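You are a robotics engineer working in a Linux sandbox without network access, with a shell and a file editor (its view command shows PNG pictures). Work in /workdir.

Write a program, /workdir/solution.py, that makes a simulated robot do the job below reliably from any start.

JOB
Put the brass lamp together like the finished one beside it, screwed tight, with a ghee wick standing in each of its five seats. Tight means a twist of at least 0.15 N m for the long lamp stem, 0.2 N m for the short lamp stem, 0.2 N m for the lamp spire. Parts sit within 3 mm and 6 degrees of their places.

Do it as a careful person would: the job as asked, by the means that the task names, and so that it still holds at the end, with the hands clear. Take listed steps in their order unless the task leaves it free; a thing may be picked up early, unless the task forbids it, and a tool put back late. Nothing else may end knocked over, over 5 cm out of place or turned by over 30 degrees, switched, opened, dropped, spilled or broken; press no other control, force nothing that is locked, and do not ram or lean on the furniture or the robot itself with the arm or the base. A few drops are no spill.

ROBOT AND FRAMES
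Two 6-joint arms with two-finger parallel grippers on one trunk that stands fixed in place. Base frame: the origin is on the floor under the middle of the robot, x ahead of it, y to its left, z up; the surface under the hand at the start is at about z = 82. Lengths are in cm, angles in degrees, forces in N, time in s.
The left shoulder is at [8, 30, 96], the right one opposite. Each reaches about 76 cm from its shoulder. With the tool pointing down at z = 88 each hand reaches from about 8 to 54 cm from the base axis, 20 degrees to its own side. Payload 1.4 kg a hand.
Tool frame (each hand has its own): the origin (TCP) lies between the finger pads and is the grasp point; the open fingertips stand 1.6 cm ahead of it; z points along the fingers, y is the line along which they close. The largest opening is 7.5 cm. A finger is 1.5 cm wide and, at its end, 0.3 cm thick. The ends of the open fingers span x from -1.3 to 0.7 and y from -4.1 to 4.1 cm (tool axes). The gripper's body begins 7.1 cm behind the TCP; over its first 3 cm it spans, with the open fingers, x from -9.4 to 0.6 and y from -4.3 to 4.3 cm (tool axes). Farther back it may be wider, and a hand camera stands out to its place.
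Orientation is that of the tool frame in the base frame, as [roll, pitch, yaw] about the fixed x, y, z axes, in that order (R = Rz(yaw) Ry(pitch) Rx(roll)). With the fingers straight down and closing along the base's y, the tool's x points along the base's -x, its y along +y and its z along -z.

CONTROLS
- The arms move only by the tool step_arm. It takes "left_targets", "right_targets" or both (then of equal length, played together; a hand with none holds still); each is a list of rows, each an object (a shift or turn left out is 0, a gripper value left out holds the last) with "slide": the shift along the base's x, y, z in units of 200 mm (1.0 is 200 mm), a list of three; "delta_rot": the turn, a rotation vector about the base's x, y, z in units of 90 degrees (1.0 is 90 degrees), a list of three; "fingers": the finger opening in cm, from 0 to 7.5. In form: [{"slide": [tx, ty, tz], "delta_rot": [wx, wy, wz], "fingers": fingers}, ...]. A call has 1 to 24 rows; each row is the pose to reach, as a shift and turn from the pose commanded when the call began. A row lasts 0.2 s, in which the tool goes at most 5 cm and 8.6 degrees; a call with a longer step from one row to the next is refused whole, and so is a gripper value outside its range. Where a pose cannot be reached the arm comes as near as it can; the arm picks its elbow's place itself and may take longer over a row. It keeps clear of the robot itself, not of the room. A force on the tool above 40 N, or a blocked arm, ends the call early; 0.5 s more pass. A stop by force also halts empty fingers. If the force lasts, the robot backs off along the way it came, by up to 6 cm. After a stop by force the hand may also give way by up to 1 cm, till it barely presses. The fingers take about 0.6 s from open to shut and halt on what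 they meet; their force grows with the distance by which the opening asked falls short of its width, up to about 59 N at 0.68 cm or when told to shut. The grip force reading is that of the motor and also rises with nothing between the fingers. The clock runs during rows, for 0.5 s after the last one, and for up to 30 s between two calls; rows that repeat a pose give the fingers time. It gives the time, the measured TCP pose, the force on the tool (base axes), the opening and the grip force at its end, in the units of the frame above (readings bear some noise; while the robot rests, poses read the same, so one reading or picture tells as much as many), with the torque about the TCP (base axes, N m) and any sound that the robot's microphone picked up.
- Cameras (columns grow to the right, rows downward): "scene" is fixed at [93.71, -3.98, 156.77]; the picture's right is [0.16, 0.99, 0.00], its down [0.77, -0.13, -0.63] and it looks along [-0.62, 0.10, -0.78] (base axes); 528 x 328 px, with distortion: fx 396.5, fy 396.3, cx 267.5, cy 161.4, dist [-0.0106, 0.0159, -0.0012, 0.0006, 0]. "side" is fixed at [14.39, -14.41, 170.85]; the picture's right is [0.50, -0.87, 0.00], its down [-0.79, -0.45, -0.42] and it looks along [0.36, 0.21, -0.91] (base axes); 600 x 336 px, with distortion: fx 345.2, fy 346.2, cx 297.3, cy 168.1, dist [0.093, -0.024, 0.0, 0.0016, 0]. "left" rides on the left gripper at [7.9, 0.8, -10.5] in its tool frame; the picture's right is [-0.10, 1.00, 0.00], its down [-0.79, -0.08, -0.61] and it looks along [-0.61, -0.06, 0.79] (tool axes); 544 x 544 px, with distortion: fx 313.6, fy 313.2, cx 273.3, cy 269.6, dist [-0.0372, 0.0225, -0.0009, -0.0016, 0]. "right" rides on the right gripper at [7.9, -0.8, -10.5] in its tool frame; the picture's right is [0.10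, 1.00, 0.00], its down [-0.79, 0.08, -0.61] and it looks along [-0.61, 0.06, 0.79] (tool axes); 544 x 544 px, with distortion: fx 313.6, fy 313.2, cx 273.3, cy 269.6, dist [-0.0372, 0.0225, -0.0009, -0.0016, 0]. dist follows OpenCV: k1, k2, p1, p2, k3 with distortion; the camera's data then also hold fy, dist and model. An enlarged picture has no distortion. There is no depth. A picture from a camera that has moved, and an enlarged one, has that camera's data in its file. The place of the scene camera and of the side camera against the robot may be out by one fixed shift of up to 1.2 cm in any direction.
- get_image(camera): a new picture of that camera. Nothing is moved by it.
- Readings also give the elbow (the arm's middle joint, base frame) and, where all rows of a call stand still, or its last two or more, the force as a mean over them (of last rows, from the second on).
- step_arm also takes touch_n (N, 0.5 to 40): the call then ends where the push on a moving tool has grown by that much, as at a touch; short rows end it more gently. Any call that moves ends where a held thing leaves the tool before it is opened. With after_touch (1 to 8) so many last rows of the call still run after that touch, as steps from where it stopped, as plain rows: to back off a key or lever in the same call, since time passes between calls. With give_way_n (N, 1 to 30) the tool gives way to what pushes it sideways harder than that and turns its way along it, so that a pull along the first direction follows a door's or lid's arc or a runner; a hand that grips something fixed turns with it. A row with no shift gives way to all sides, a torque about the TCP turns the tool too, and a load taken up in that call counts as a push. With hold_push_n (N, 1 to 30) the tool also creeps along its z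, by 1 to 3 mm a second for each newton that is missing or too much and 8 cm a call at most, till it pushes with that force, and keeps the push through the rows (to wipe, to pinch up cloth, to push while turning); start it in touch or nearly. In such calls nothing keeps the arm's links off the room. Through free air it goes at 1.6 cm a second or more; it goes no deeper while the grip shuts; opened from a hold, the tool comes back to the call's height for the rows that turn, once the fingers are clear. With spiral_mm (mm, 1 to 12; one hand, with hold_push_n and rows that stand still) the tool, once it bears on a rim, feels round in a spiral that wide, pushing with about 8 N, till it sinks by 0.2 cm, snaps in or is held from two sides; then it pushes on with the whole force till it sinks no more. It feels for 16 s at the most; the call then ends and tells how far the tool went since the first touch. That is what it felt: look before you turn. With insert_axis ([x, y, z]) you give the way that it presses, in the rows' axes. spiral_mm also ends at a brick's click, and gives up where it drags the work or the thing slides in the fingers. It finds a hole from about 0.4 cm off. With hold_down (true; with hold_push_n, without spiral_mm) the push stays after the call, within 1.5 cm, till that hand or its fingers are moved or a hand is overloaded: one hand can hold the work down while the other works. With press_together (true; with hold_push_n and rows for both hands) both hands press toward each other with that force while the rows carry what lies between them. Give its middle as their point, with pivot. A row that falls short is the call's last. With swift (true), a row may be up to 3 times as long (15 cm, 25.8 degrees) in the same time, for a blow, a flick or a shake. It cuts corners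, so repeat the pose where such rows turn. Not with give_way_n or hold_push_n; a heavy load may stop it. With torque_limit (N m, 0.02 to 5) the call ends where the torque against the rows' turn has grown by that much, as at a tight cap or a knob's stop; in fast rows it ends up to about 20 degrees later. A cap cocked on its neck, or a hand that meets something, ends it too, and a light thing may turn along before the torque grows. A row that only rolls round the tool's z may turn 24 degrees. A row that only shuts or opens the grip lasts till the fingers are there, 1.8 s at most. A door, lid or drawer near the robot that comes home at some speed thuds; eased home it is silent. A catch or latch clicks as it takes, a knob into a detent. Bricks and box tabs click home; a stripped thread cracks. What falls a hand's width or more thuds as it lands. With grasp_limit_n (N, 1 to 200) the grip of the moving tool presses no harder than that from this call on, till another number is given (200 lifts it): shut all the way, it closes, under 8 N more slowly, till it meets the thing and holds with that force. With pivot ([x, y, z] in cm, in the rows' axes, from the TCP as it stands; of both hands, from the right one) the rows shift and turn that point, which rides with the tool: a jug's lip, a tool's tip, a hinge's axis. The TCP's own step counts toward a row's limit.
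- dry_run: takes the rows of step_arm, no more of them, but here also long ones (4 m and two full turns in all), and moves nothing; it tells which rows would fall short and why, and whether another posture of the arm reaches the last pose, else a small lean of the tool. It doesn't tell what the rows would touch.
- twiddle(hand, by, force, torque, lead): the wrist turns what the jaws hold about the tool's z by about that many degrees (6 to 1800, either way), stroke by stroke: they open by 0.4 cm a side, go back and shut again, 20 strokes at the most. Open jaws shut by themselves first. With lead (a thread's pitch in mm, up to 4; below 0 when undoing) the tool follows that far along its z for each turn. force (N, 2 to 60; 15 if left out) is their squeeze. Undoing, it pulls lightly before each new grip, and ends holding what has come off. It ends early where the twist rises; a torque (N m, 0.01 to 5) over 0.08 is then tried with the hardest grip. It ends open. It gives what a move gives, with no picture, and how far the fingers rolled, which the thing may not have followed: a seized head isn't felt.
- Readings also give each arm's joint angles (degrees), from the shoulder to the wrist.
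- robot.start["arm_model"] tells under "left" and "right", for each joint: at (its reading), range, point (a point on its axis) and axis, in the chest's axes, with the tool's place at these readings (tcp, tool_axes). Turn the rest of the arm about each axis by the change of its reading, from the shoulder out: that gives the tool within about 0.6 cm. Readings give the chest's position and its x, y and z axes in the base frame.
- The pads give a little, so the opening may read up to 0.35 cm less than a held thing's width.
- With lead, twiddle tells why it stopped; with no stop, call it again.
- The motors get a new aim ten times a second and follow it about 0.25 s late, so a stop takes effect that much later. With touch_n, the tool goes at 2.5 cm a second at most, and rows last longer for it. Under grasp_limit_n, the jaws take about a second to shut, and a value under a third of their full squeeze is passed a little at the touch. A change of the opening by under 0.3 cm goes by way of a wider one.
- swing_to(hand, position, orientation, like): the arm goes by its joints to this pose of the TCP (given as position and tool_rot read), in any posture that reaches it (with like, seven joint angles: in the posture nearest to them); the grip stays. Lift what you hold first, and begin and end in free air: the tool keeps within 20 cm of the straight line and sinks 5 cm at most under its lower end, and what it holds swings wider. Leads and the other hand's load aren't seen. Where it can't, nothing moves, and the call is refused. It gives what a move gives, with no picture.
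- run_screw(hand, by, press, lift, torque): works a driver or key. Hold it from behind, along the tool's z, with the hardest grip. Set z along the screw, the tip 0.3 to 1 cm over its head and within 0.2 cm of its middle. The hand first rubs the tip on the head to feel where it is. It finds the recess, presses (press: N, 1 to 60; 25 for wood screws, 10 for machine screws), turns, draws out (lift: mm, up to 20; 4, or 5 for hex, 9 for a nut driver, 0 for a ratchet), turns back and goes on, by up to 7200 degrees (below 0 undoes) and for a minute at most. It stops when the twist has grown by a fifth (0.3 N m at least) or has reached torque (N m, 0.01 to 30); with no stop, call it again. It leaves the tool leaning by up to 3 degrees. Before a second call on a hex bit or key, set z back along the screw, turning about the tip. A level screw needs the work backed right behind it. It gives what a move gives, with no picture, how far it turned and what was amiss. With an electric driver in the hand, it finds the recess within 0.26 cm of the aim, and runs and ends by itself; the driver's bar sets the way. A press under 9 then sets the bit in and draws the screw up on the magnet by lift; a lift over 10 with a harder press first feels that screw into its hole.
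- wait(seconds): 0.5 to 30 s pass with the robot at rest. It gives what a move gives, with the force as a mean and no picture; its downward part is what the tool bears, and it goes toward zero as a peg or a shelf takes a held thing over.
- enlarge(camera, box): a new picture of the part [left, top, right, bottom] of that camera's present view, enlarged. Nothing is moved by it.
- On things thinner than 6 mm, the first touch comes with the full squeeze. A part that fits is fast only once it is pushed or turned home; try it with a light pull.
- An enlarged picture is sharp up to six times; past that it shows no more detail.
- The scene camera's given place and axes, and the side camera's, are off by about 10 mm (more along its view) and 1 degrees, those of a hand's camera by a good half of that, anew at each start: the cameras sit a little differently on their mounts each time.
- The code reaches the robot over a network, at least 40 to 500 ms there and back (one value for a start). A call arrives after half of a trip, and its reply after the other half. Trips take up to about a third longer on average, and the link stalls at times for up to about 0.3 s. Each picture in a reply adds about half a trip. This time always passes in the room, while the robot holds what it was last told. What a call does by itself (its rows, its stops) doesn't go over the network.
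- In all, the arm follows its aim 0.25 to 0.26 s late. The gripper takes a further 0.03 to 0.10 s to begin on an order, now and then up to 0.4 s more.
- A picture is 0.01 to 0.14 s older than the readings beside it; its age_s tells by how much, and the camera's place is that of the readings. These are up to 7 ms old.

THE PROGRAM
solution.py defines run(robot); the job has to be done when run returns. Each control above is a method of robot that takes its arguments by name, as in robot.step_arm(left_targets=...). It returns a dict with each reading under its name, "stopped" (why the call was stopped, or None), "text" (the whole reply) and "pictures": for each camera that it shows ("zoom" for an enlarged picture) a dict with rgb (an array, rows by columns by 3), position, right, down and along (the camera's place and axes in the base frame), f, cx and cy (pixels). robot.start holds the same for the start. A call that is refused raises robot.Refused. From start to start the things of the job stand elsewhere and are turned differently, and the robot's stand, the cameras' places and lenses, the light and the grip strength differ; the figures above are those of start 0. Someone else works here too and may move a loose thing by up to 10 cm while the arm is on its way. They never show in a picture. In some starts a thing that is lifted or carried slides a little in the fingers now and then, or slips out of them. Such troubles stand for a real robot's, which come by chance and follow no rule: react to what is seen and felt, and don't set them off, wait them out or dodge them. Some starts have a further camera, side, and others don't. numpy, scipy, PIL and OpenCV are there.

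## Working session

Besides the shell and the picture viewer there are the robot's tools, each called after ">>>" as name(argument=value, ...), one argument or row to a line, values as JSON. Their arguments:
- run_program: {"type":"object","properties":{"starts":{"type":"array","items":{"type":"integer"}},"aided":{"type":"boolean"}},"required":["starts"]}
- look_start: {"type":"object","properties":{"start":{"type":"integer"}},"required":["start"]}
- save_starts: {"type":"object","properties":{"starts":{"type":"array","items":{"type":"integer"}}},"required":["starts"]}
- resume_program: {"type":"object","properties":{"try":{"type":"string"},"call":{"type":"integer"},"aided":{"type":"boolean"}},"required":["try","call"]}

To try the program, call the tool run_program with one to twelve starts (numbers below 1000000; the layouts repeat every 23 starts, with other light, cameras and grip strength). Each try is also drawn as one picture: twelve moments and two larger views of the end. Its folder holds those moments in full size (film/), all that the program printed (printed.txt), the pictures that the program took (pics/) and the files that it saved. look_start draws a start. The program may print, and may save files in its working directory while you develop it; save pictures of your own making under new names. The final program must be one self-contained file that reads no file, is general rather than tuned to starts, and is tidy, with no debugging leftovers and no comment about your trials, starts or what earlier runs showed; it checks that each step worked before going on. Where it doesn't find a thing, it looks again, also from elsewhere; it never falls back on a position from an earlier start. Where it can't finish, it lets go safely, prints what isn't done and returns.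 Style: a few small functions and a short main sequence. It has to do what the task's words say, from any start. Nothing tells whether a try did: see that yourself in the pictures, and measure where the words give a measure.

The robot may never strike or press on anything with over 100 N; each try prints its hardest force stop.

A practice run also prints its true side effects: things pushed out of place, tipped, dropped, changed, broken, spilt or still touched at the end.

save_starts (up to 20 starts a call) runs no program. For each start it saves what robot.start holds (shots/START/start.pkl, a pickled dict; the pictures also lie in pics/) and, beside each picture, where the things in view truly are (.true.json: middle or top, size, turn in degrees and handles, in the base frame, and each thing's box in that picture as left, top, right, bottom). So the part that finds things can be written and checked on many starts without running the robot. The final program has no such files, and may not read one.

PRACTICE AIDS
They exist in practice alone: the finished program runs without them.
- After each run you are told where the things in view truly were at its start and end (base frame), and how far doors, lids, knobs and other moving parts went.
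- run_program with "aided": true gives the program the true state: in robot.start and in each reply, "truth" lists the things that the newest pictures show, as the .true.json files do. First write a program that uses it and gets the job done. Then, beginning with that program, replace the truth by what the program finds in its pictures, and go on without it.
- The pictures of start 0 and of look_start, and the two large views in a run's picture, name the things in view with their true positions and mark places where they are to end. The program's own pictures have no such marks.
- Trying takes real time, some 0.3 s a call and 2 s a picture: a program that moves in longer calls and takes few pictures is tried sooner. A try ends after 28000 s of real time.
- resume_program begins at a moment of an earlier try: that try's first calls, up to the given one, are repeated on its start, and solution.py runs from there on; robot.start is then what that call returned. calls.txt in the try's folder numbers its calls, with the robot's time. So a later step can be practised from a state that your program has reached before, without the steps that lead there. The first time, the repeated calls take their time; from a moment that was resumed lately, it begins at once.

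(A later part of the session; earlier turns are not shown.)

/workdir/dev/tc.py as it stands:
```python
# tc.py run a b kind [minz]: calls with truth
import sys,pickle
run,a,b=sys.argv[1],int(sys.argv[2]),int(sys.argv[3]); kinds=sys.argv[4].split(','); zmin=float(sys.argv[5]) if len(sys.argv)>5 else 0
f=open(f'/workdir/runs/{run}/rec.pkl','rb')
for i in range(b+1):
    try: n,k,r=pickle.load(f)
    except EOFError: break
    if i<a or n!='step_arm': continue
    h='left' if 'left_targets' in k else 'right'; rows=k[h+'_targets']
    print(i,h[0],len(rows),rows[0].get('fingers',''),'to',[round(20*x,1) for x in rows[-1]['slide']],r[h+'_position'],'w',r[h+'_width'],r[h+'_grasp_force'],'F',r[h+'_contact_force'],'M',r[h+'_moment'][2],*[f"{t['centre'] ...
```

>>> run_program(
  starts=[49,51,56,65,66,92,93,94],
  aided=true,
)

```text
start 49: the program ran to its end; ended at 1743 s after 843 calls; force stops 0; side effects: none; picture: runs/023_start49/film.png
truly, at the start (base frame, cm): lamp foot middle [53.4, 27.0, 84.2], turned 113.0 degrees; lamp collar middle [52.5, -9.0, 83.6], turned -90.0 degrees; oil dish middle [58.2, 5.8, 84.2], turned -9.0 degrees; ghee wick middle [41.1, 11.3, 84.5], turned -130.0 degrees; ghee wick middle [40.0, 4.0, 84.5], turned -90.0 degrees; ghee wick middle [44.4, 2.2, 84.5], turned 68.0 degrees; ghee wick middle [34.1, -4.4, 82.8], turned 140.0 degrees; ghee wick middle [46.2, -21.2, 83.6], turned -103.0 degrees; long lamp stem middle [73.9, -6.3, 83.6], turned 44.0 degrees; short lamp stem middle [41.4, 23.2, 86.3], turned -5.0 degrees; lamp spire middle [39.2, 16.5, 85.5], turned -146.0 degrees; onion middle [53.0, -48.0, 85.9], turned -90.0 degrees; finished brass lamp middle [54.7, 50.0, 95.1], turned -79.0 degrees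; ginger root middle [46.0, -54.0, 83.4], turned -10.0 degrees; garlic bulb middle [56.0, -55.0, 84.6], turned -50.0 degrees; lamp board middle [51.5, -1.0, 82.4], turned -90.0 degrees
truly, at the end (base frame, cm): lamp foot middle [56.0, 27.5, 84.2], turned -41.0 degrees; lamp collar middle [55.9, 27.4, 93.0], turned -47.0 degrees; oil dish middle [59.6, 5.1, 84.2], turned -2.0 degrees; ghee wick middle [41.1, 11.3, 84.5], turned -130.0 degrees; ghee wick middle [40.0, 4.0, 84.5], turned -90.0 degrees; ghee wick middle [44.4, 2.2, 84.5], turned 68.0 degrees; ghee wick middle [34.1, -4.4, 82.8], turned 140.0 degrees; ghee wick middle [48.2, -51.0, 82.8], turned -103.0 degrees; long lamp stem middle [56.0, 27.5, 90.1], turned -87.0 degrees; short lamp stem middle [42.6, 30.0, 83.7], turned -163.0 degrees; lamp spire middle [39.1, 16.3, 85.5], turned -144.0 degrees; finished brass lamp middle [54.7, 50.0, 95.1], turned -79.0 degrees; lamp board middle [51.5, -1.0, 82.4], turned -90.0 degrees; left burner knob middle [76.6, 42.0, 87.3], turned to 0.0 degrees (shut 0.0, open 180.0); onion middle [53.0, -48.0, 85.9], turned -90.0 degrees; ginger root middle [46.0, -54.0, 83.4], turned -10.0 degrees
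truly, parts that move: right burner knob turns from 0 (shut) to 180 (open) degrees: 0 at the start, 0 to 0 on the way, 0 at the end; right store cupboard door turns from 0 (shut) to 108 (open) degrees: 0 at the start, 0 to 0 on the way, 0 at the end; lighter button slides from 0 (shut) to 14 (open) mm: -0 at the start, -0 to -0 on the way, -0 at the end; left burner knob turns from 0 (shut) to 180 (open) degrees: 0 at the start, 0 to 0 on the way, 0 at the end
48 Trouble: the long stem could not be gripped where it was
92 Trouble: the long stem could not be gripped where it was
138 Trouble: the long stem could not be gripped where it was
335 Trouble: the long stem could not be gripped where it was
524 Trouble: the long stem could not be gripped where it was
843 Trouble: the short stem is not where it was expected

start 51: the program ran to its end; ended at 2403 s after 1446 calls; force stops 1, the hardest at 40 N; side effects: none; picture: runs/023_start51/film.png
truly, at the start (base frame, cm): lamp foot middle [53.6, 20.7, 84.2], turned 27.0 degrees; lamp collar middle [47.5, -14.0, 83.6], turned -90.0 degrees; oil dish middle [53.1, -0.8, 84.2], turned -86.0 degrees; ghee wick middle [31.4, 10.0, 83.6], turned -162.0 degrees; ghee wick middle [39.0, 10.1, 83.6], turned -145.0 degrees; ghee wick middle [30.7, -3.0, 83.6], turned -7.0 degrees; ghee wick middle [38.5, -11.1, 84.5], turned 159.0 degrees; ghee wick middle [41.0, -17.4, 84.5], turned -27.0 degrees; long lamp stem middle [38.6, -4.0, 87.7], turned 139.0 degrees; short lamp stem middle [33.7, 24.6, 86.3], turned 118.0 degrees; lamp spire middle [41.9, 26.4, 85.5], turned -95.0 degrees; finished brass lamp middle [50.8, 40.0, 95.1], turned -75.0 degrees; left burner knob middle [71.6, 37.0, 87.3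], turned to 0.0 degrees (shut 0.0, open 180.0); onion middle [48.0, -53.0, 85.9], turned -90.0 degrees; lamp board middle [46.5, -6.0, 82.4], turned -90.0 degrees; lighter button middle [76.7, 21.8, 91.6], slid to -0.0 (shut 0.0, open 1.4)
truly, at the end (base frame, cm): lamp foot middle [58.4, 16.3, 84.2], turned -20.0 degrees; lamp collar middle [58.4, 16.4, 93.0], turned 49.0 degrees; oil dish middle [57.8, 16.7, 99.8], turned -134.0 degrees; ghee wick middle [62.8, 15.5, 100.8], turned 107.0 degrees; ghee wick middle [60.3, 20.4, 100.8], turned -132.0 degrees; ghee wick middle [54.4, 14.1, 100.8], turned 63.0 degrees; ghee wick middle [59.3, 11.7, 100.8], turned -154.0 degrees; ghee wick middle [55.2, 19.4, 100.8], turned -7.0 degrees; long lamp stem middle [58.4, 16.3, 90.1], turned 120.0 degrees; short lamp stem middle [58.4, 16.3, 98.0], turned -124.0 degrees; lamp spire middle [58.4, 16.3, 104.6], turned 121.0 degrees; finished brass lamp middle [48.5, 37.6, 95.1], turned -101.0 degrees; lamp board middle [46.5, -6.0, 82.4], turned -90.0 degrees; onion middle [48.0, -53.0, 85.9], turned -90.0 degrees; ginger root middle [41.0, -59.0, 83.4], turned -10.0 degrees
truly, parts that move: left burner knob turns from 0 (shut) to 180 (open) degrees: 0 at the start, 0 to 0 on the way, 0 at the end; lighter button slides from 0 (shut) to 14 (open) mm: -0 at the start, -0 to -0 on the way, -0 at the end; right burner knob turns from 0 (shut) to 180 (open) degrees: 0 at the start, 0 to 0 on the way, 0 at the end; left store cupboard door turns from 0 (shut) to 108 (open) degrees: 0 at the start, 0 to 0 on the way, 0 at the end
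[11] STOPPED stopped in row 8 (left hand): the force on the tool passed its limit at 40 N (the readings are from after the stop); the commanded pose is now the measured one
11 Trouble: the left arm did not get there: stopped in row 8 (left hand): the force on the tool passed its limit at 40 N (the readings are from after the stop); the commanded pose is now the measured one
140 Trouble: the lamp is not where it was expected
440 Trouble: the left arm did not get there: out of reach
537 Trouble: the left arm did not get there: out of reach
558 Trouble: the left arm did not get there: out of reach
The lamp is put together and its wicks are set.

start 56: the program ran to its end; ended at 1581 s after 972 calls; force stops 0; side effects: none; picture: runs/023_start56/film.png
truly, at the start (base frame, cm): lamp foot middle [54.8, 21.3, 84.2], turned -101.0 degrees; lamp collar middle [51.4, -12.2, 83.6], turned -89.0 degrees; oil dish middle [52.2, 2.0, 84.2], turned 5.0 degrees; ghee wick middle [37.1, 6.7, 84.5], turned -138.0 degrees; ghee wick middle [30.2, 8.8, 83.6], turned -33.0 degrees; ghee wick middle [29.6, -7.5, 83.6], turned 84.0 degrees; ghee wick middle [39.6, -8.3, 84.5], turned 69.0 degrees; ghee wick middle [36.6, -23.4, 83.6], turned 41.0 degrees; long lamp stem middle [60.4, -12.8, 87.7], turned -89.0 degrees; short lamp stem middle [29.7, -14.8, 86.3], turned 157.0 degrees; lamp spire middle [43.6, 26.8, 85.5], turned 97.0 degrees; finished brass lamp middle [51.2, 39.7, 95.1], turned -78.0 degrees; lamp board middle [50.2, -4.2, 82.4], turned -89.0 degrees; garlic bulb middle [51.0, -60.0, 84.6], turned -50.0 degrees; left burner knob middle [71.6, 37.0, 87.3], turned to 0.0 degrees (shut 0.0, open 180.0); milk pan middle [70.0, -34.0, 86.9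], turned -110.0 degrees
truly, at the end (base frame, cm): lamp foot middle [58.9, 23.9, 84.2], turned -158.0 degrees; lamp collar middle [58.8, 23.8, 93.0], turned -69.0 degrees; oil dish middle [58.2, 24.2, 99.8], turned -118.0 degrees; ghee wick middle [54.9, 26.0, 100.8], turned -134.0 degrees; ghee wick middle [63.4, 24.4, 100.8], turned -71.0 degrees; ghee wick middle [59.8, 28.3, 100.8], turned 125.0 degrees; ghee wick middle [55.6, 20.6, 100.8], turned 141.0 degrees; ghee wick middle [61.0, 19.6, 100.8], turned 115.0 degrees; long lamp stem middle [58.9, 23.9, 90.1], turned -68.0 degrees; short lamp stem middle [58.9, 23.9, 98.0], turned -176.0 degrees; lamp spire middle [58.9, 23.9, 104.6], turned -73.0 degrees; finished brass lamp middle [51.2, 39.7, 95.1], turned -78.0 degrees; lamp board middle [50.2, -4.2, 82.4], turned -89.0 degrees
truly, parts that move: left burner knob turns from 0 (shut) to 180 (open) degrees: 0 at the start, 0 to 0 on the way, 0 at the end; right store cupboard door turns from 0 (shut) to 108 (open) degrees: 0 at the start, 0 to 0 on the way, 0 at the end; right burner knob turns from 0 (shut) to 180 (open) degrees: 0 at the start, 0 to 0 on the way, 0 at the end; left store cupboard door turns from 0 (shut) to 108 (open) degrees: 0 at the start, 0 to 0 on the way, 0 at the end; lighter button slides from 0 (shut) to 14 (open) mm: -0 at the start, -0 to -0 on the way, -0 at the end
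The lamp is put together and its wicks are set.

start 65: the program ran to its end; ended at 1693 s after 911 calls; force stops 0; side effects: none; picture: runs/023_start65/film.png
truly, at the start (base frame, cm): lamp foot middle [47.4, 36.9, 84.2], turned 46.0 degrees; lamp collar middle [53.4, 3.1, 83.6], turned -93.0 degrees; oil dish middle [57.4, 14.7, 84.2], turned -73.0 degrees; ghee wick middle [35.2, 27.0, 83.6], turned 165.0 degrees; ghee wick middle [39.8, 22.0, 84.5], turned 6.0 degrees; ghee wick middle [33.8, 8.2, 83.6], turned 31.0 degrees; ghee wick middle [35.9, 2.7, 83.6], turned 2.0 degrees; ghee wick middle [41.2, -7.3, 83.6], turned -164.0 degrees; long lamp stem middle [62.4, 1.8, 87.7], turned -93.0 degrees; short lamp stem middle [43.0, 8.1, 87.2], turned 14.0 degrees; lamp spire middle [47.8, 19.5, 86.4], turned -93.0 degrees; onion middle [53.0, -38.0, 85.9], turned -90.0 degrees; ginger root middle [46.0, -44.0, 83.4], turned -10.0 degrees; garlic bulb middle [56.0, -45.0, 84.6], turned -50.0 degrees; lamp board middle [52.9, 11.2, 82.4], turned -93.0 degrees; finished brass lamp middle [56.1, 55.9, 95.1], turned -89.0 degrees
truly, at the end (base frame, cm): lamp foot middle [47.6, 37.0, 84.2], turned 17.0 degrees; lamp collar middle [47.6, 37.0, 93.0], turned -81.0 degrees; oil dish middle [48.3, 37.1, 99.8], turned 99.0 degrees; ghee wick middle [44.4, 33.8, 100.8], turned -148.0 degrees; ghee wick middle [49.8, 33.0, 100.8], turned -137.0 degrees; ghee wick middle [43.7, 39.2, 100.8], turned 46.0 degrees; ghee wick middle [48.4, 41.6, 100.8], turned 51.0 degrees; ghee wick middle [52.2, 37.7, 100.8], turned 170.0 degrees; long lamp stem middle [47.6, 37.0, 90.1], turned -86.0 degrees; short lamp stem middle [47.6, 37.0, 98.0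], turned 48.0 degrees; lamp spire middle [47.6, 37.0, 104.6], turned 64.0 degrees; ginger root middle [46.0, -44.0, 83.4], turned -10.0 degrees; onion middle [53.0, -38.0, 85.9], turned -90.0 degrees; lamp board middle [52.9, 11.2, 82.4], turned -93.0 degrees; garlic bulb middle [56.0, -45.0, 84.6], turned -50.0 degrees; finished brass lamp middle [56.1, 55.9, 95.1], turned -89.0 degrees
truly, parts that move: right burner knob turns from 0 (shut) to 180 (open) degrees: 0 at the start, 0 to 0 on the way, 0 at the end; left burner knob turns from 0 (shut) to 180 (open) degrees: 0 at the start, 0 to 0 on the way, 0 at the end; lighter button slides from 0 (shut) to 14 (open) mm: -0 at the start, -0 to -0 on the way, -0 at the end; right store cupboard door turns from 0 (shut) to 108 (open) degrees: 0 at the start, 0 to 0 on the way, 0 at the end; left store cupboard door turns from 0 (shut) to 108 (open) degrees: 0 at the start, 0 to 0 on the way, 0 at the end
[710] STOPPED stopped in row 14 (left hand): the held thing left the tool; the commanded pose is now the measured one
[710] TEXT ['heard: thud']
711 Trouble: the left arm did not get there: stopped in row 14 (left hand): the held thing left the tool; the commanded pose is now the measured one
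The lamp is put together and its wicks are set.

start 66: the program ran to its end; ended at 797 s after 362 calls; force stops 0; side effects: none; picture: runs/023_start66/film.png
truly, at the start (base frame, cm): lamp foot middle [53.3, 29.6, 84.2], turned 20.0 degrees; lamp collar middle [47.5, -4.0, 83.6], turned -90.0 degrees; oil dish middle [50.9, 7.8, 84.2], turned -70.0 degrees; ghee wick middle [36.1, 22.9, 83.6], turned 84.0 degrees; ghee wick middle [36.8, 15.7, 84.5], turned 116.0 degrees; ghee wick middle [29.8, 1.9, 83.6], turned 87.0 degrees; ghee wick middle [35.4, 0.3, 84.5], turned -93.0 degrees; ghee wick middle [37.5, -12.5, 83.6], turned 50.0 degrees; long lamp stem middle [37.4, -6.8, 87.7], turned -149.0 degrees; short lamp stem middle [30.1, 17.2, 86.3], turned 50.0 degrees; lamp spire middle [39.1, 34.3, 85.5], turned 92.0 degrees; onion middle [48.0, -43.0, 85.9], turned -90.0 degrees; ginger root middle [41.0, -49.0, 83.4], turned -10.0 degrees; garlic bulb middle [51.0, -50.0, 84.6], turned -50.0 degrees; lamp board middle [46.5, 4.0, 82.4], turned -90.0 degrees; finished brass lamp middle [48.7, 55.6, 95.1], turned -84.0 degrees
truly, at the end (base frame, cm): lamp foot middle [55.5, 29.0, 84.2], turned -25.0 degrees; lamp collar middle [57.1, 8.0, 85.1], turned -61.0 degrees; oil dish middle [50.9, 7.8, 84.2], turned -70.0 degrees; ghee wick middle [36.1, 22.9, 83.6], turned 84.0 degrees; ghee wick middle [36.8, 15.7, 84.5], turned 116.0 degrees; ghee wick middle [29.8, 1.9, 83.6], turned 87.0 degrees; ghee wick middle [35.4, 0.3, 84.5], turned -93.0 degrees; ghee wick middle [37.5, -12.5, 83.6], turned 50.0 degrees; long lamp stem middle [55.5, 29.0, 90.1], turned -146.0 degrees; short lamp stem middle [30.1, 17.2, 86.3], turned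 50.0 degrees; lamp spire middle [39.1, 34.3, 85.5], turned 92.0 degrees; lamp board middle [46.5, 4.0, 82.4], turned -90.0 degrees; garlic bulb middle [51.0, -50.0, 84.6], turned -50.0 degrees; finished brass lamp middle [48.7, 55.6, 95.1], turned -84.0 degrees
truly, parts that move: right burner knob turns from 0 (shut) to 180 (open) degrees: 0 at the start, 0 to 0 on the way, 0 at the end; right store cupboard door turns from 0 (shut) to 108 (open) degrees: 0 at the start, 0 to 0 on the way, 0 at the end; lighter button slides from 0 (shut) to 14 (open) mm: -0 at the start, -0 to -0 on the way, -0 at the end; left burner knob turns from 0 (shut) to 180 (open) degrees: 0 at the start, 0 to 0 on the way, 0 at the end
[190] STOPPED stopped in row 16 (left hand): the held thing left the tool; the commanded pose is now the measured one
191 Trouble: the left arm did not get there: stopped in row 16 (left hand): the held thing left the tool; the commanded pose is now the measured one
230 Trouble: the collar was not found
263 Trouble: the collar was not found
296 Trouble: the collar was not found
329 Trouble: the collar was not found
362 Trouble: the collar was not found

start 92: the program ran to its end; ended at 1699 s after 949 calls; force stops 0; side effects: none; picture: runs/023_start92/film.png
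truly, at the start (base frame, cm): lamp foot middle [54.4, 23.5, 84.2], turned 71.0 degrees; lamp collar middle [52.5, -14.0, 83.6], turned -90.0 degrees; oil dish middle [55.9, -2.2, 84.2], turned -70.0 degrees; ghee wick middle [39.0, 11.6, 83.6], turned -46.0 degrees; ghee wick middle [39.7, 1.7, 84.5], turned -69.0 degrees; ghee wick middle [42.4, -3.1, 84.5], turned 118.0 degrees; ghee wick middle [42.6, -11.3, 84.5], turned 125.0 degrees; ghee wick middle [39.0, -18.2, 84.5], turned -35.0 degrees; long lamp stem middle [60.1, -17.9, 87.7], turned 178.0 degrees; short lamp stem middle [39.0, 21.5, 86.3], turned 31.0 degrees; lamp spire middle [34.6, 1.9, 85.5], turned -158.0 degrees; finished brass lamp middle [53.3, 43.1, 95.1], turned -101.0 degrees; onion middle [53.0, -53.0, 85.9], turned -90.0 degrees; lamp board middle [51.5, -6.0, 82.4], turned -90.0 degrees; ginger root middle [46.0, -59.0, 83.4], turned -10.0 degrees; garlic bulb middle [56.0, -60.0, 84.6], turned -50.0 degrees
truly, at the end (base frame, cm): lamp foot middle [54.9, 22.4, 84.2], turned -12.0 degrees; lamp collar middle [55.0, 22.4, 93.0], turned -140.0 degrees; oil dish middle [54.3, 22.1, 99.8], turned -58.0 degrees; ghee wick middle [59.4, 22.1, 100.8], turned 179.0 degrees; ghee wick middle [51.5, 25.5, 100.8], turned -69.0 degrees; ghee wick middle [56.1, 18.0, 100.8], turned 166.0 degrees; ghee wick middle [51.1, 20.0, 100.8], turned -164.0 degrees; ghee wick middle [56.6, 26.7, 100.8], turned 9.0 degrees; long lamp stem middle [54.9, 22.4, 90.1], turned 156.0 degrees; short lamp stem middle [54.9, 22.4, 98.0], turned -37.0 degrees; lamp spire middle [54.9, 22.4, 104.6], turned -176.0 degrees; finished brass lamp middle [53.3, 43.1, 95.1], turned -101.0 degrees; lamp board middle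 [51.5, -6.0, 82.4], turned -90.0 degrees; onion middle [53.0, -53.0, 85.9], turned -90.0 degrees; ginger root middle [46.0, -59.0, 83.4], turned -10.0 degrees
truly, parts that move: right burner knob turns from 0 (shut) to 180 (open) degrees: 0 at the start, 0 to 0 on the way, 0 at the end; lighter button slides from 0 (shut) to 14 (open) mm: -0 at the start, -0 to -0 on the way, -0 at the end; left store cupboard door turns from 0 (shut) to 108 (open) degrees: 0 at the start, 0 to 0 on the way, 0 at the end; left burner knob turns from 0 (shut) to 180 (open) degrees: 0 at the start, 0 to 0 on the way, 0 at the end; right store cupboard door turns from 0 (shut) to 108 (open) degrees: 0 at the start, 0 to 0 on the way, 0 at the end; right pot cupboard door turns from 0 (shut) to 108 (open) degrees: 0 at the start, 0 to 0 on the way, 0 at the end
641 Trouble: the lamp is not where it was expected
The lamp is put together and its wicks are set.

start 93: the program ran to its end; ended at 2104 s after 950 calls; force stops 0; side effects: none; picture: runs/023_start93/film.png
truly, at the start (base frame, cm): lamp foot middle [43.1, 27.1, 84.2], turned 31.0 degrees; lamp collar middle [42.5, -9.0, 83.6], turned -90.0 degrees; oil dish middle [45.9, 2.8, 84.2], turned -70.0 degrees; ghee wick middle [31.6, 8.0, 84.5], turned -125.0 degrees; ghee wick middle [30.0, 4.0, 84.5], turned -90.0 degrees; ghee wick middle [24.4, -0.9, 82.8], turned -70.0 degrees; ghee wick middle [32.2, -7.2, 84.5], turned -117.0 degrees; ghee wick middle [42.9, -17.5, 83.6], turned -73.0 degrees; long lamp stem middle [51.5, -9.8, 87.7], turned -90.0 degrees; short lamp stem middle [23.8, 6.2, 86.3], turned -31.0 degrees; lamp spire middle [29.2, 16.9, 85.5], turned 87.0 degrees; onion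 middle [43.0, -48.0, 85.9], turned -90.0 degrees; finished brass lamp middle [41.7, 50.0, 95.1], turned -65.0 degrees; ginger root middle [36.0, -54.0, 83.4], turned -10.0 degrees; milk pan middle [65.0, -29.0, 86.9], turned -110.0 degrees; lamp board middle [41.5, -1.0, 82.4], turned -90.0 degrees
truly, at the end (base frame, cm): lamp foot middle [44.3, 27.8, 84.2], turned -124.0 degrees; lamp collar middle [44.2, 27.9, 93.0], turned -21.0 degrees; oil dish middle [45.0, 27.9, 99.8], turned 97.0 degrees; ghee wick middle [48.9, 28.3, 100.8], turned 125.0 degrees; ghee wick middle [45.3, 32.4, 100.8], turned -84.0 degrees; ghee wick middle [24.4, -0.9, 82.8], turned -70.0 degrees; ghee wick middle [40.4, 30.0, 100.8], turned -83.0 degrees; ghee wick middle [41.1, 24.7, 100.8], turned 6.0 degrees; long lamp stem middle [44.3, 27.8, 90.1], turned 153.0 degrees; short lamp stem middle [44.3, 27.8, 98.0], turned -14.0 degrees; lamp spire middle [44.3, 27.8, 104.6], turned -136.0 degrees; lamp board middle [41.5, -1.0, 82.4], turned -90.0 degrees; finished brass lamp middle [41.7, 50.0, 95.1], turned -65.0 degrees; left store cupboard door middle [26.4, 9.4, 47.0], turned to 0.0 degrees (shut 0.0, open 108.0)
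truly, parts that move: right burner knob turns from 0 (shut) to 180 (open) degrees: 0 at the start, 0 to 0 on the way, 0 at the end; left burner knob turns from 0 (shut) to 180 (open) degrees: 0 at the start, 0 to 0 on the way, 0 at the end; lighter button slides from 0 (shut) to 14 (open) mm: -0 at the start, -0 to -0 on the way, -0 at the end; left store cupboard door turns from 0 (shut) to 108 (open) degrees: 0 at the start, 0 to 0 on the way, 0 at the end
436 Trouble: the left arm did not get there: out of reach
474 Trouble: the left arm did not get there: out of reach
832 Trouble: the right arm did not get there: out of reach
880 Trouble: the right arm did not get there: out of reach
899 Trouble: the left arm did not get there: out of reach
950 Trouble: the right arm did not get there: out of reach

start 94: the program ran to its end; ended at 1502 s after 830 calls; force stops 0; side effects: none; picture: runs/023_start94/film.png
truly, at the start (base frame, cm): lamp foot middle [35.3, 20.4, 84.2], turned -75.0 degrees; lamp collar middle [50.1, -13.1, 83.6], turned -92.0 degrees; oil dish middle [53.8, -1.4, 84.2], turned -72.0 degrees; ghee wick middle [38.2, 5.3, 84.5], turned -92.0 degrees; ghee wick middle [38.0, 0.3, 84.5], turned -92.0 degrees; ghee wick middle [37.9, -4.7, 84.5], turned -92.0 degrees; ghee wick middle [38.7, -10.8, 84.5], turned -68.0 degrees; ghee wick middle [52.1, -24.5, 83.6], turned 167.0 degrees; long lamp stem middle [43.2, -17.1, 87.7], turned -105.0 degrees; short lamp stem middle [43.8, -5.4, 87.2], turned -92.0 degrees; lamp spire middle [44.1, 3.1, 86.4], turned -92.0 degrees; finished brass lamp middle [44.2, 44.6, 95.1], turned -117.0 degrees; onion middle [48.0, -53.0, 85.9], turned -90.0 degrees; lamp board middle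 [49.4, -5.1, 82.4], turned -92.0 degrees; ginger root middle [41.0, -59.0, 83.4], turned -10.0 degrees; milk pan middle [70.0, -34.0, 86.9], turned -110.0 degrees
truly, at the end (base frame, cm): lamp foot middle [36.2, 21.2, 84.2], turned 167.0 degrees; lamp collar middle [36.2, 21.2, 93.0], turned -162.0 degrees; oil dish middle [36.5, 21.7, 99.8], turned 150.0 degrees; ghee wick middle [32.1, 19.2, 100.8], turned -67.0 degrees; ghee wick middle [38.7, 25.1, 100.8], turned -78.0 degrees; ghee wick middle [40.7, 20.1, 100.8], turned -157.0 degrees; ghee wick middle [33.3, 24.5, 100.8], turned -55.0 degrees; ghee wick middle [36.8, 16.5, 100.8], turned -120.0 degrees; long lamp stem middle [36.2, 21.2, 90.1], turned 162.0 degrees; short lamp stem middle [36.2, 21.2, 98.0], turned -179.0 degrees; lamp spire middle [36.2, 21.2, 104.6], turned 63.0 degrees; finished brass lamp middle [44.2, 44.6, 95.1], turned -117.0 degrees; lamp board middle [49.4, -5.1, 82.4], turned -92.0 degrees; onion middle [48.0, -53.0, 85.9], turned -90.0 degrees; ginger root middle [41.0, -59.0, 83.4], turned -10.0 degrees
truly, parts that move: right burner knob turns from 0 (shut) to 180 (open) degrees: 0 at the start, 0 to 0 on the way, 0 at the end; right store cupboard door turns from 0 (shut) to 108 (open) degrees: 0 at the start, 0 to 0 on the way, 0 at the end; left burner knob turns from 0 (shut) to 180 (open) degrees: 0 at the start, 0 to 0 on the way, 0 at the end; lighter button slides from 0 (shut) to 14 (open) mm: -0 at the start, -0 to -0 on the way, -0 at the end
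The lamp is put together and its wicks are set.
```

```bash
cd /workdir/dev; cat t20.py; python3 t20.py '023_' | cut -c1-330; grep -h "out of reach" /workdir/runs/023_*/log.txt | cut -c1-230
```

```text
import sys,pickle,glob,re,collections
C=collections.Counter()
for d in sorted(glob.glob('/workdir/runs/'+sys.argv[1]+'*/rec.pkl')):
    f=open(d,'rb'); i=0
    while 1:
        try: n,k,r=pickle.load(f)
        except Exception: break
        for l in r.get('text','').split('\n'):
            if not re.match(r'(left|right)_|time|chest|(left|right) joints allow',l) and n=='step_arm':
                C[re.sub(r'[0-9.]+','#',l)]+=1
                if 'reach' in l: print(d.split('/')[-2],i,len(k.get('left_targets') or k.get('right_targets')),r['left_joint angles' if 'left_targets' in k else 'right_joint angles'],l[56:])
        i+=1
for l,c in C.most_common(): print(c,l)
023_start51 440 1 [20.2, 37.9, 0.0, 80.7, 27.0, 86.5, -9.6] : row 1 (row 1: the arm can't take that pose from this posture; short by 0.0 cm and 4.0 degrees)
023_start51 537 1 [18.0, 31.4, 0.0, 99.1, 7.6, 81.4, -12.0] : row 1 (row 1: the arm can't take that pose from this posture; short by 0.0 cm and 3.0 degrees)
023_start51 558 9 [35.5, -43.4, 0.0, 139.7, 46.0, 93.1, 4.8] : row 7 (row 7: the arm would meet the robot's body; short by 0.8 cm and 3.0 degrees)
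023_start93 436 4 [27.3, -39.5, 0.0, 141.0, 41.9, 87.2, -1.2] : row 1 (row 1: the arm would meet the robot's body; short by 1.9 cm and 1.0 degrees)
023_start93 474 4 [27.8, -39.1, 0.0, 142.4, 39.4, 88.8, -0.4] : row 1 (row 1: the arm would meet the robot's body; short by 2.0 cm and 1.0 degrees)
023_start93 832 3 [84.4, 17.6, 0.0, 122.6, 38.1, 125.0, -86.3] n: row 2 (row 2: the arm would meet the robot's body; short by 1.3 cm and 1.0 degrees)
023_start93 880 3 [84.5, 17.4, 0.0, 123.0, 38.4, 124.7, -86.9] n: row 2 (row 2: the arm would meet the robot's body; short by 1.1 cm and 0.0 degrees)
023_start93 899 9 [21.8, -44.9, 0.0, 137.9, 49.7, 89.0, 0.1] : row 8 (row 8: the arm would meet the robot's body; short by 0.8 cm and 4.0 degrees)
023_start93 950 3 [84.2, 17.5, 0.0, 122.8, 38.3, 125.6, -87.3] n: row 2 (row 2: the arm would meet the robot's body; short by 1.2 cm and 0.0 degrees)
1051 stops so far: #, the hardest at # N
4 left hand out of reach, approached as far as the arm can: row # (row #: the arm would meet the robot's body; short by # cm and # degrees)
3 right hand out of reach, approached as far as the arm can: row # (row #: the arm would meet the robot's body; short by # cm and # degrees)
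2 left hand out of reach, approached as far as the arm can: row # (row #: the arm can't take that pose from this posture; short by # cm and # degrees)
2 stopped in row # (left hand): the held thing left the tool; the commanded pose is now the measured one
1 stopped in row # (left hand): the force on the tool passed its limit at # N (the readings are from after the stop); the commanded pose is now the measured one
1 heard: thud
[440] TROUBLE the left arm did not get there: out of reach ['attempt', 'assemble', 'mount', 'screw_tight', 'stroke', 'let_go', 'send']
[537] TROUBLE the left arm did not get there: out of reach ['attempt', 'assemble', 'mount', 'screw_tight', 'stroke', 'let_go', 'send']
[558] TROUBLE the left arm did not get there: out of reach ['attempt', 'assemble', 'survey', 'look_around', 'travel', 'follow', 'send']
[436] TROUBLE the left arm did not get there: out of reach ['attempt', 'assemble', 'mount', 'bring', 'carry_out', 'pick_up', 'reach_for', 'glide', 'follow', 'send']
[474] TROUBLE the left arm did not get there: out of reach ['attempt', 'assemble', 'mount', 'bring', 'carry_out', 'pick_up', 'reach_for', 'glide', 'follow', 'send']
[832] TROUBLE the right arm did not get there: out of reach ['attempt', 'assemble', 'set_wick', 'bring', 'carry_out', 'pick_up', 'reach_for', 'glide', 'follow', 'send']
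[880] TROUBLE the right arm did not get there: out of reach ['attempt', 'assemble', 'set_wick', 'bring', 'carry_out', 'pick_up', 'reach_for', 'glide', 'follow', 'send']
[899] TROUBLE the left arm did not get there: out of reach ['attempt', 'assemble', 'survey', 'look_around', 'travel', 'follow', 'send']
[950] TROUBLE the right arm did not get there: out of reach ['attempt', 'assemble', 'set_wick', 'bring', 'carry_out', 'pick_up', 'reach_for', 'glide', 'follow', 'send']
```

```bash
cd /workdir/dev; cat t21.py; python3 t21.py 023_start51 434 444; python3 tc.py 023_start51 434 444 stem,foot 90 | cut -c1-200; python3 tc.py 023_start51 533 539 spire,foot 90 | cut -c1-200;  python3 t20.py '0[12][0189]_' | cut -c1-250
```

```text
# commanded (integrated) against measured joints
import sys; sys.path.insert(0,'/workdir')
from solution import *
def rd(r,h='left'): return pose(np.subtract(r[h+'_position'],(6,30,96)),Rotation.from_euler("xyz", r[h+"_tool_rot"], degrees=True).as_matrix())
f=open(f'/workdir/runs/{sys.argv[1]}/rec.pkl','rb'); a,b=map(int,sys.argv[2:4])
for i in range(b+1):
    n,k,r=pickle.load(f)
    if i==0: C=rd(r)
    if 'left_targets' in k:
        Cs=[moved(C,np.array(w['slide'])*20,np.array(w['delta_rot'])*90) for w in k['left_targets']]; C=Cs[-1]
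        if i>=a:
            if str(i) in sys.argv[4:]:
                for c in Cs: print('      ',c[:3,3],solve_joints(c))
            print(i,len(Cs),'aim',solve_joints(C),'aim-q',solve_joints(C)-solve_joints(rd(r)),*difference(C,rd(r)))
    if r.get('stopped'): C=rd(r)
434 1 aim [-22.76  36.79  78.64  30.84  19.11 -26.33] aim-q [-1.13 -1.4  -0.58 -3.78  2.03  1.69] [ 1.61 -1.01  2.24] [ 0.4  -5.82 -1.48]
435 1 aim [-22.76  36.77  78.18  30.84  19.11 -26.33] aim-q [-0.86 -1.46 -0.88 -1.66  2.03  1.76] [ 1.04 -0.52  2.17] [ 1.1  -4.19 -1.19]
436 1 aim [-22.33  37.5   78.62  31.67  18.1  -27.2 ] aim-q [-0.68 -0.75 -0.61 -0.72  1.71  0.96] [ 0.56 -0.29  1.2 ] [ 1.12 -2.4  -0.57]
437 4 aim [-22.33  37.5   78.62  31.67  18.1  -27.2 ] aim-q [-0.7  -0.8  -0.47 -0.88  1.58  1.04] [ 0.54 -0.34  1.18] [ 1.04 -2.41 -0.73]
438 12 aim [-21.28  40.87  84.8   33.24  -5.12  13.64] aim-q [-0.77  2.83  3.4   6.51 -1.34  3.86] [-4.94  1.06 -5.02] [ 4.98 11.41 -4.8 ]
439 2 aim [-20.52  38.05  81.41  26.73  -3.78   9.78] aim-q [-0.14  0.03  0.65 -0.24 -0.28  0.27] [-0.29 -0.09 -0.37] [ 0.07  0.43 -0.51]
440 1 aim [-20.52  38.05  81.41  26.73  -3.78   9.78] aim-q [-0.27  0.06  0.76 -0.27 -0.28  0.17] [-0.38 -0.2  -0.46] [ 0.05  0.56 -0.57]
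441 1 aim [-20.52  38.05  81.41  26.73  -3.78   9.78] aim-q [-0.27  0.06  0.76 -0.27 -0.28  0.17] [-0.38 -0.2  -0.46] [ 0.05  0.56 -0.57]
442 1 aim [-20.52  38.05  81.41  26.73  -3.78   9.78] aim-q [-0.27  0.06  0.76 -0.27 -0.28  0.17] [-0.38 -0.2  -0.46] [ 0.05  0.56 -0.57]
443 12 aim [-19.54  25.35  74.2   45.63  -4.68  10.8 ] aim-q [ 0.32  1.1  -6.74  5.24 -0.87  1.04] [ 0.57 -0.1   2.34] [-0.27 -0.4  -1.03]
444 13 aim [ 18.78 -30.43 122.04  70.8  -52.04  69.78] aim-q [-1.53  1.52 -3.1   1.12 -0.01 -1.48] [ 0.39 -0.4   1.08] [-0.5   0.58 -0.66]
434 l 1  to [-0.0, 0.0, -0.0] [54.12, 14.05, 87.86] w 5.62 1.0 F [1.7, 0.1, 1.7] M 0.02 [54.8, 14.0, 90.1]t0 
435 l 1  to [0.2, -0.1, 0.3] [54.9, 13.47, 88.23] w 5.63 0.0 F [-1.6, 1.3, -2.8] M 0.04 [54.8, 14.0, 90.1]t0 
436 l 1  to [-0.5, 0.3, -1.1] [54.87, 13.5, 88.1] w 5.63 0.1 F [-5.4, 2.0, -0.7] M -0.04 [54.8, 14.0, 90.1]t0 
437 l 4 0.22 to [0.0, 0.0, 0.0] [54.89, 13.55, 88.12] w 3.59 58.9 F [-2.3, 0.3, -0.2] M 0.01 [54.8, 14.0, 90.1]t0 
438 l 12  to [-5.5, -0.8, -6.7] [54.89, 11.33, 87.58] w 3.58 57.0 F [-2.8, 2.8, 11.5] M 0.42 [55.2, 12.0, 90.1]t0 
439 l 2  to [4.9, -1.1, 5.0] [55.18, 11.42, 87.95] w 3.58 56.8 F [-8.3, 3.6, -0.5] M -0.14 [55.2, 12.0, 90.1]t0 
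440 l 1 5.58 to [0.0, 0.0, 0.0] [55.27, 11.53, 88.04] w 5.58 0.1 F [0.4, 0.7, -0.2] M 0.0 [55.2, 12.0, 90.1]t0 
441 l 1  to [0.0, 0.0, 0.0] [55.27, 11.53, 88.04] w 5.58 0.2 F [-0.1, -0.3, -0.3] M 0.01 [55.2, 12.0, 90.1]t0 
442 l 1 7.5 to [0.0, 0.0, 0.0] [55.27, 11.53, 88.04] w 7.45 0.0 F [0.8, -0.6, -0.2] M 0.0 [55.2, 12.0, 90.1]t0 
443 l 12  to [-3.2, 1.9, 11.9] [51.09, 13.33, 97.16] w 7.45 0.0 F [-0.1, -0.1, -2.0] M 0.07 [55.2, 12.0, 90.1]t0 
444 l 13 7.5 to [-25.1, 12.6, 4.2] [26.2, 26.23, 102.62] w 7.45 0.1 F [1.4, -0.2, 1.7] M 0.07 [55.2, 12.0, 90.1]t0 
533 l 1  to [-0.5, 0.0, -0.6] [54.4, 11.82, 86.32] w 5.63 0.0 F [5.8, -3.7, 3.5] M -0.08 
534 l 4 0.22 to [0.0, 0.0, 0.0] [54.43, 11.49, 86.35] w 3.5 59.0 F [1.4, -0.4, 3.4] M 0.01 
535 l 12  to [-6.4, 2.7, -6.4] [53.87, 12.76, 85.82] w 3.5 59.3 F [-4.7, 0.8, 13.7] M 0.46 
536 l 3  to [5.4, -1.9, 5.3] [54.04, 12.65, 86.32] w 3.5 58.6 F [0.8, 1.3, 6.3] M -0.15 
537 l 1 5.5 to [0.0, 0.0, 0.0] [54.1, 12.73, 86.41] w 5.47 0.1 F [0.4, 0.3, -0.3] M -0.03 
538 l 1  to [0.0, 0.0, 0.0] [54.09, 12.73, 86.41] w 5.47 0.2 F [0.1, -0.2, -0.4] M -0.01 
539 l 1 7.47 to [0.0, 0.0, 0.0] [54.09, 12.72, 86.41] w 7.48 0.0 F [1.6, 0.3, 0.7] M -0.05 
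018_start59 840 7 [-29.3, 5.5, 0.0, 153.3, -90.1, 38.7, 11.0] : row 4 (row 4: joint 4 at its end (1 is at the shoulder); short by 0.3 cm and 3.0 degrees)
018_start59 841 3 [-29.3, 5.2, 0.0, 153.6, -90.1, 38.8, 10.5] : row 3 (row 3: joint 4 at its end (1 is at the shoulder); short by 0.4 cm and 4.0 degrees)
018_start59 842 3 [-29.3, 4.3, 0.0, 154.3, -90.0, 38.6, 9.8] : row 3 (row 3: joint 4 at its end (1 is at the shoulder); short by 0.7 cm and 3.0 degrees)
018_start59 843 3 [-29.4, 3.6, 0.0, 155.0, -89.9, 38.2, 9.1] : row 3 (row 3: joint 4 at its end (1 is at the shoulder); short by 0.7 cm and 3.0 degrees)
018_start59 844 3 [-29.5, 3.2, 0.0, 155.5, -89.9, 37.7, 8.9] : row 3 (row 3: joint 4 at its end (1 is at the shoulder); short by 0.8 cm and 2.0 degrees)
018_start59 845 3 [-29.5, 2.9, 0.0, 156.0, -89.9, 38.1, 8.8] : row 3 (row 3: joint 4 at its end (1 is at the shoulder); short by 0.8 cm and 2.0 degrees)
018_start59 846 3 [-29.4, 2.0, 0.0, 156.8, -89.9, 38.0, 7.2] : row 3 (row 3: joint 4 at its end (1 is at the shoulder); short by 0.6 cm and 2.0 degrees)
018_start59 847 3 [-29.6, 1.0, 0.0, 157.5, -89.9, 37.5, 6.3] : row 3 (row 3: joint 4 at its end (1 is at the shoulder); short by 0.8 cm and 2.0 degrees)
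018_start59 848 3 [-29.5, 0.8, 0.0, 157.9, -89.9, 38.1, 6.3] : row 3 (row 3: joint 4 at its end (1 is at the shoulder); short by 0.8 cm and 2.0 degrees)
018_start59 849 3 [-29.4, 0.1, 0.0, 158.6, -89.9, 37.9, 4.7] : row 3 (row 3: joint 4 at its end (1 is at the shoulder); short by 0.7 cm and 1.0 degrees)
018_start59 850 4 [-29.3, 0.9, 0.0, 160.7, -89.8, 35.8, 5.6] : row 4 (row 4: joint 4 at its end (1 is at the shoulder); short by 0.8 cm and 1.0 degrees)
018_start59 851 4 [-29.0, 0.2, 0.0, 161.6, -89.8, 35.3, 4.9] : row 4 (row 4: joint 4 at its end (1 is at the shoulder); short by 0.7 cm and 1.0 degrees)
018_start59 855 12 [-30.4, -3.3, 0.0, 167.1, -89.3, 32.2, 9.4] : row 4 (row 4: joint 4 at its end (1 is at the shoulder); short by 1.4 cm and 2.0 degrees)
020_start91 592 9 [12.0, 25.6, 0.0, 29.4, 85.0, 87.0, -0.6] : row 1 (row 1: the arm can't take that pose from this posture; short by 0.0 cm and 3.0 degrees)
020_start91 593 8 [12.0, 27.7, 0.0, 24.7, 84.5, 87.2, -0.5] : row 1 (row 1: joint 4 at its end (1 is at the shoulder); short by 2.2 cm and 7.0 degrees)
021_start92 515 24 [23.1, 47.5, 0.0, 29.0, 76.8, 134.6, 67.5] : row 1 (row 1: the arm can't take that pose from this posture; short by 0.0 cm and 7.0 degrees)
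021_start92 517 18 [18.0, 49.8, 0.0, 28.9, 79.0, 140.2, 76.7] : row 4 (row 4: joint 4 at its end (1 is at the shoulder); short by 1.2 cm and 7.0 degrees)
021_start92 527 24 [16.6, 52.7, 0.0, 28.7, 74.9, 142.7, 76.4] : row 2 (row 2: joint 4 at its end (1 is at the shoulder); short by 3.1 cm and 4.0 degrees)
021_start92 528 20 [16.6, 53.2, 0.0, 27.7, 75.2, 142.7, 76.3] : row 1 (row 1: joint 4 at its end (1 is at the shoulder); short by 1.1 cm and 8.0 degrees)
021_start92 535 10 [71.6, 2.8, 0.0, 135.8, 24.2, 126.1, 12.2] : row 4 (row 4: the arm would meet the robot's body; short by 1.9 cm and 5.0 degrees)
021_start92 537 14 [71.6, 2.8, 0.0, 135.8, 24.2, 126.3, 12.2] : row 2 (row 2: the arm would meet the robot's body; short by 3.1 cm and 7.0 degrees)
021_start92 539 19 [71.7, 2.9, 0.0, 135.9, 24.2, 126.3, 12.2] : row 2 (row 2: the arm would meet the robot's body; short by 4.0 cm and 7.0 degrees)
021_start92 540 11 [71.7, 2.8, 0.0, 136.0, 24.2, 126.3, 12.1] : row 1 (row 1: the arm would meet the robot's body; short by 3.0 cm and 8.0 degrees)
469 stops so far: #
17 left hand out of reach, approached as far as the arm can: row # (row #: joint # at its end (# is at the shoulder); short by # cm and # degrees)
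7 stopped in row # (left hand): the held thing left the tool; the commanded pose is now the measured one
4 stopped in row # (right hand): the held thing left the tool; the commanded pose is now the measured one
4 heard: thud
4 left hand out of reach, approached as far as the arm can: row # (row #: the arm would meet the robot's body; short by # cm and # degrees)
3 stopped in row # (left hand): the arm was blocked; the commanded pose is now the measured one
2 left hand out of reach, approached as far as the arm can: row # (row #: the arm can't take that pose from this posture; short by # cm and # degrees)
2 heard: thud, thud
```

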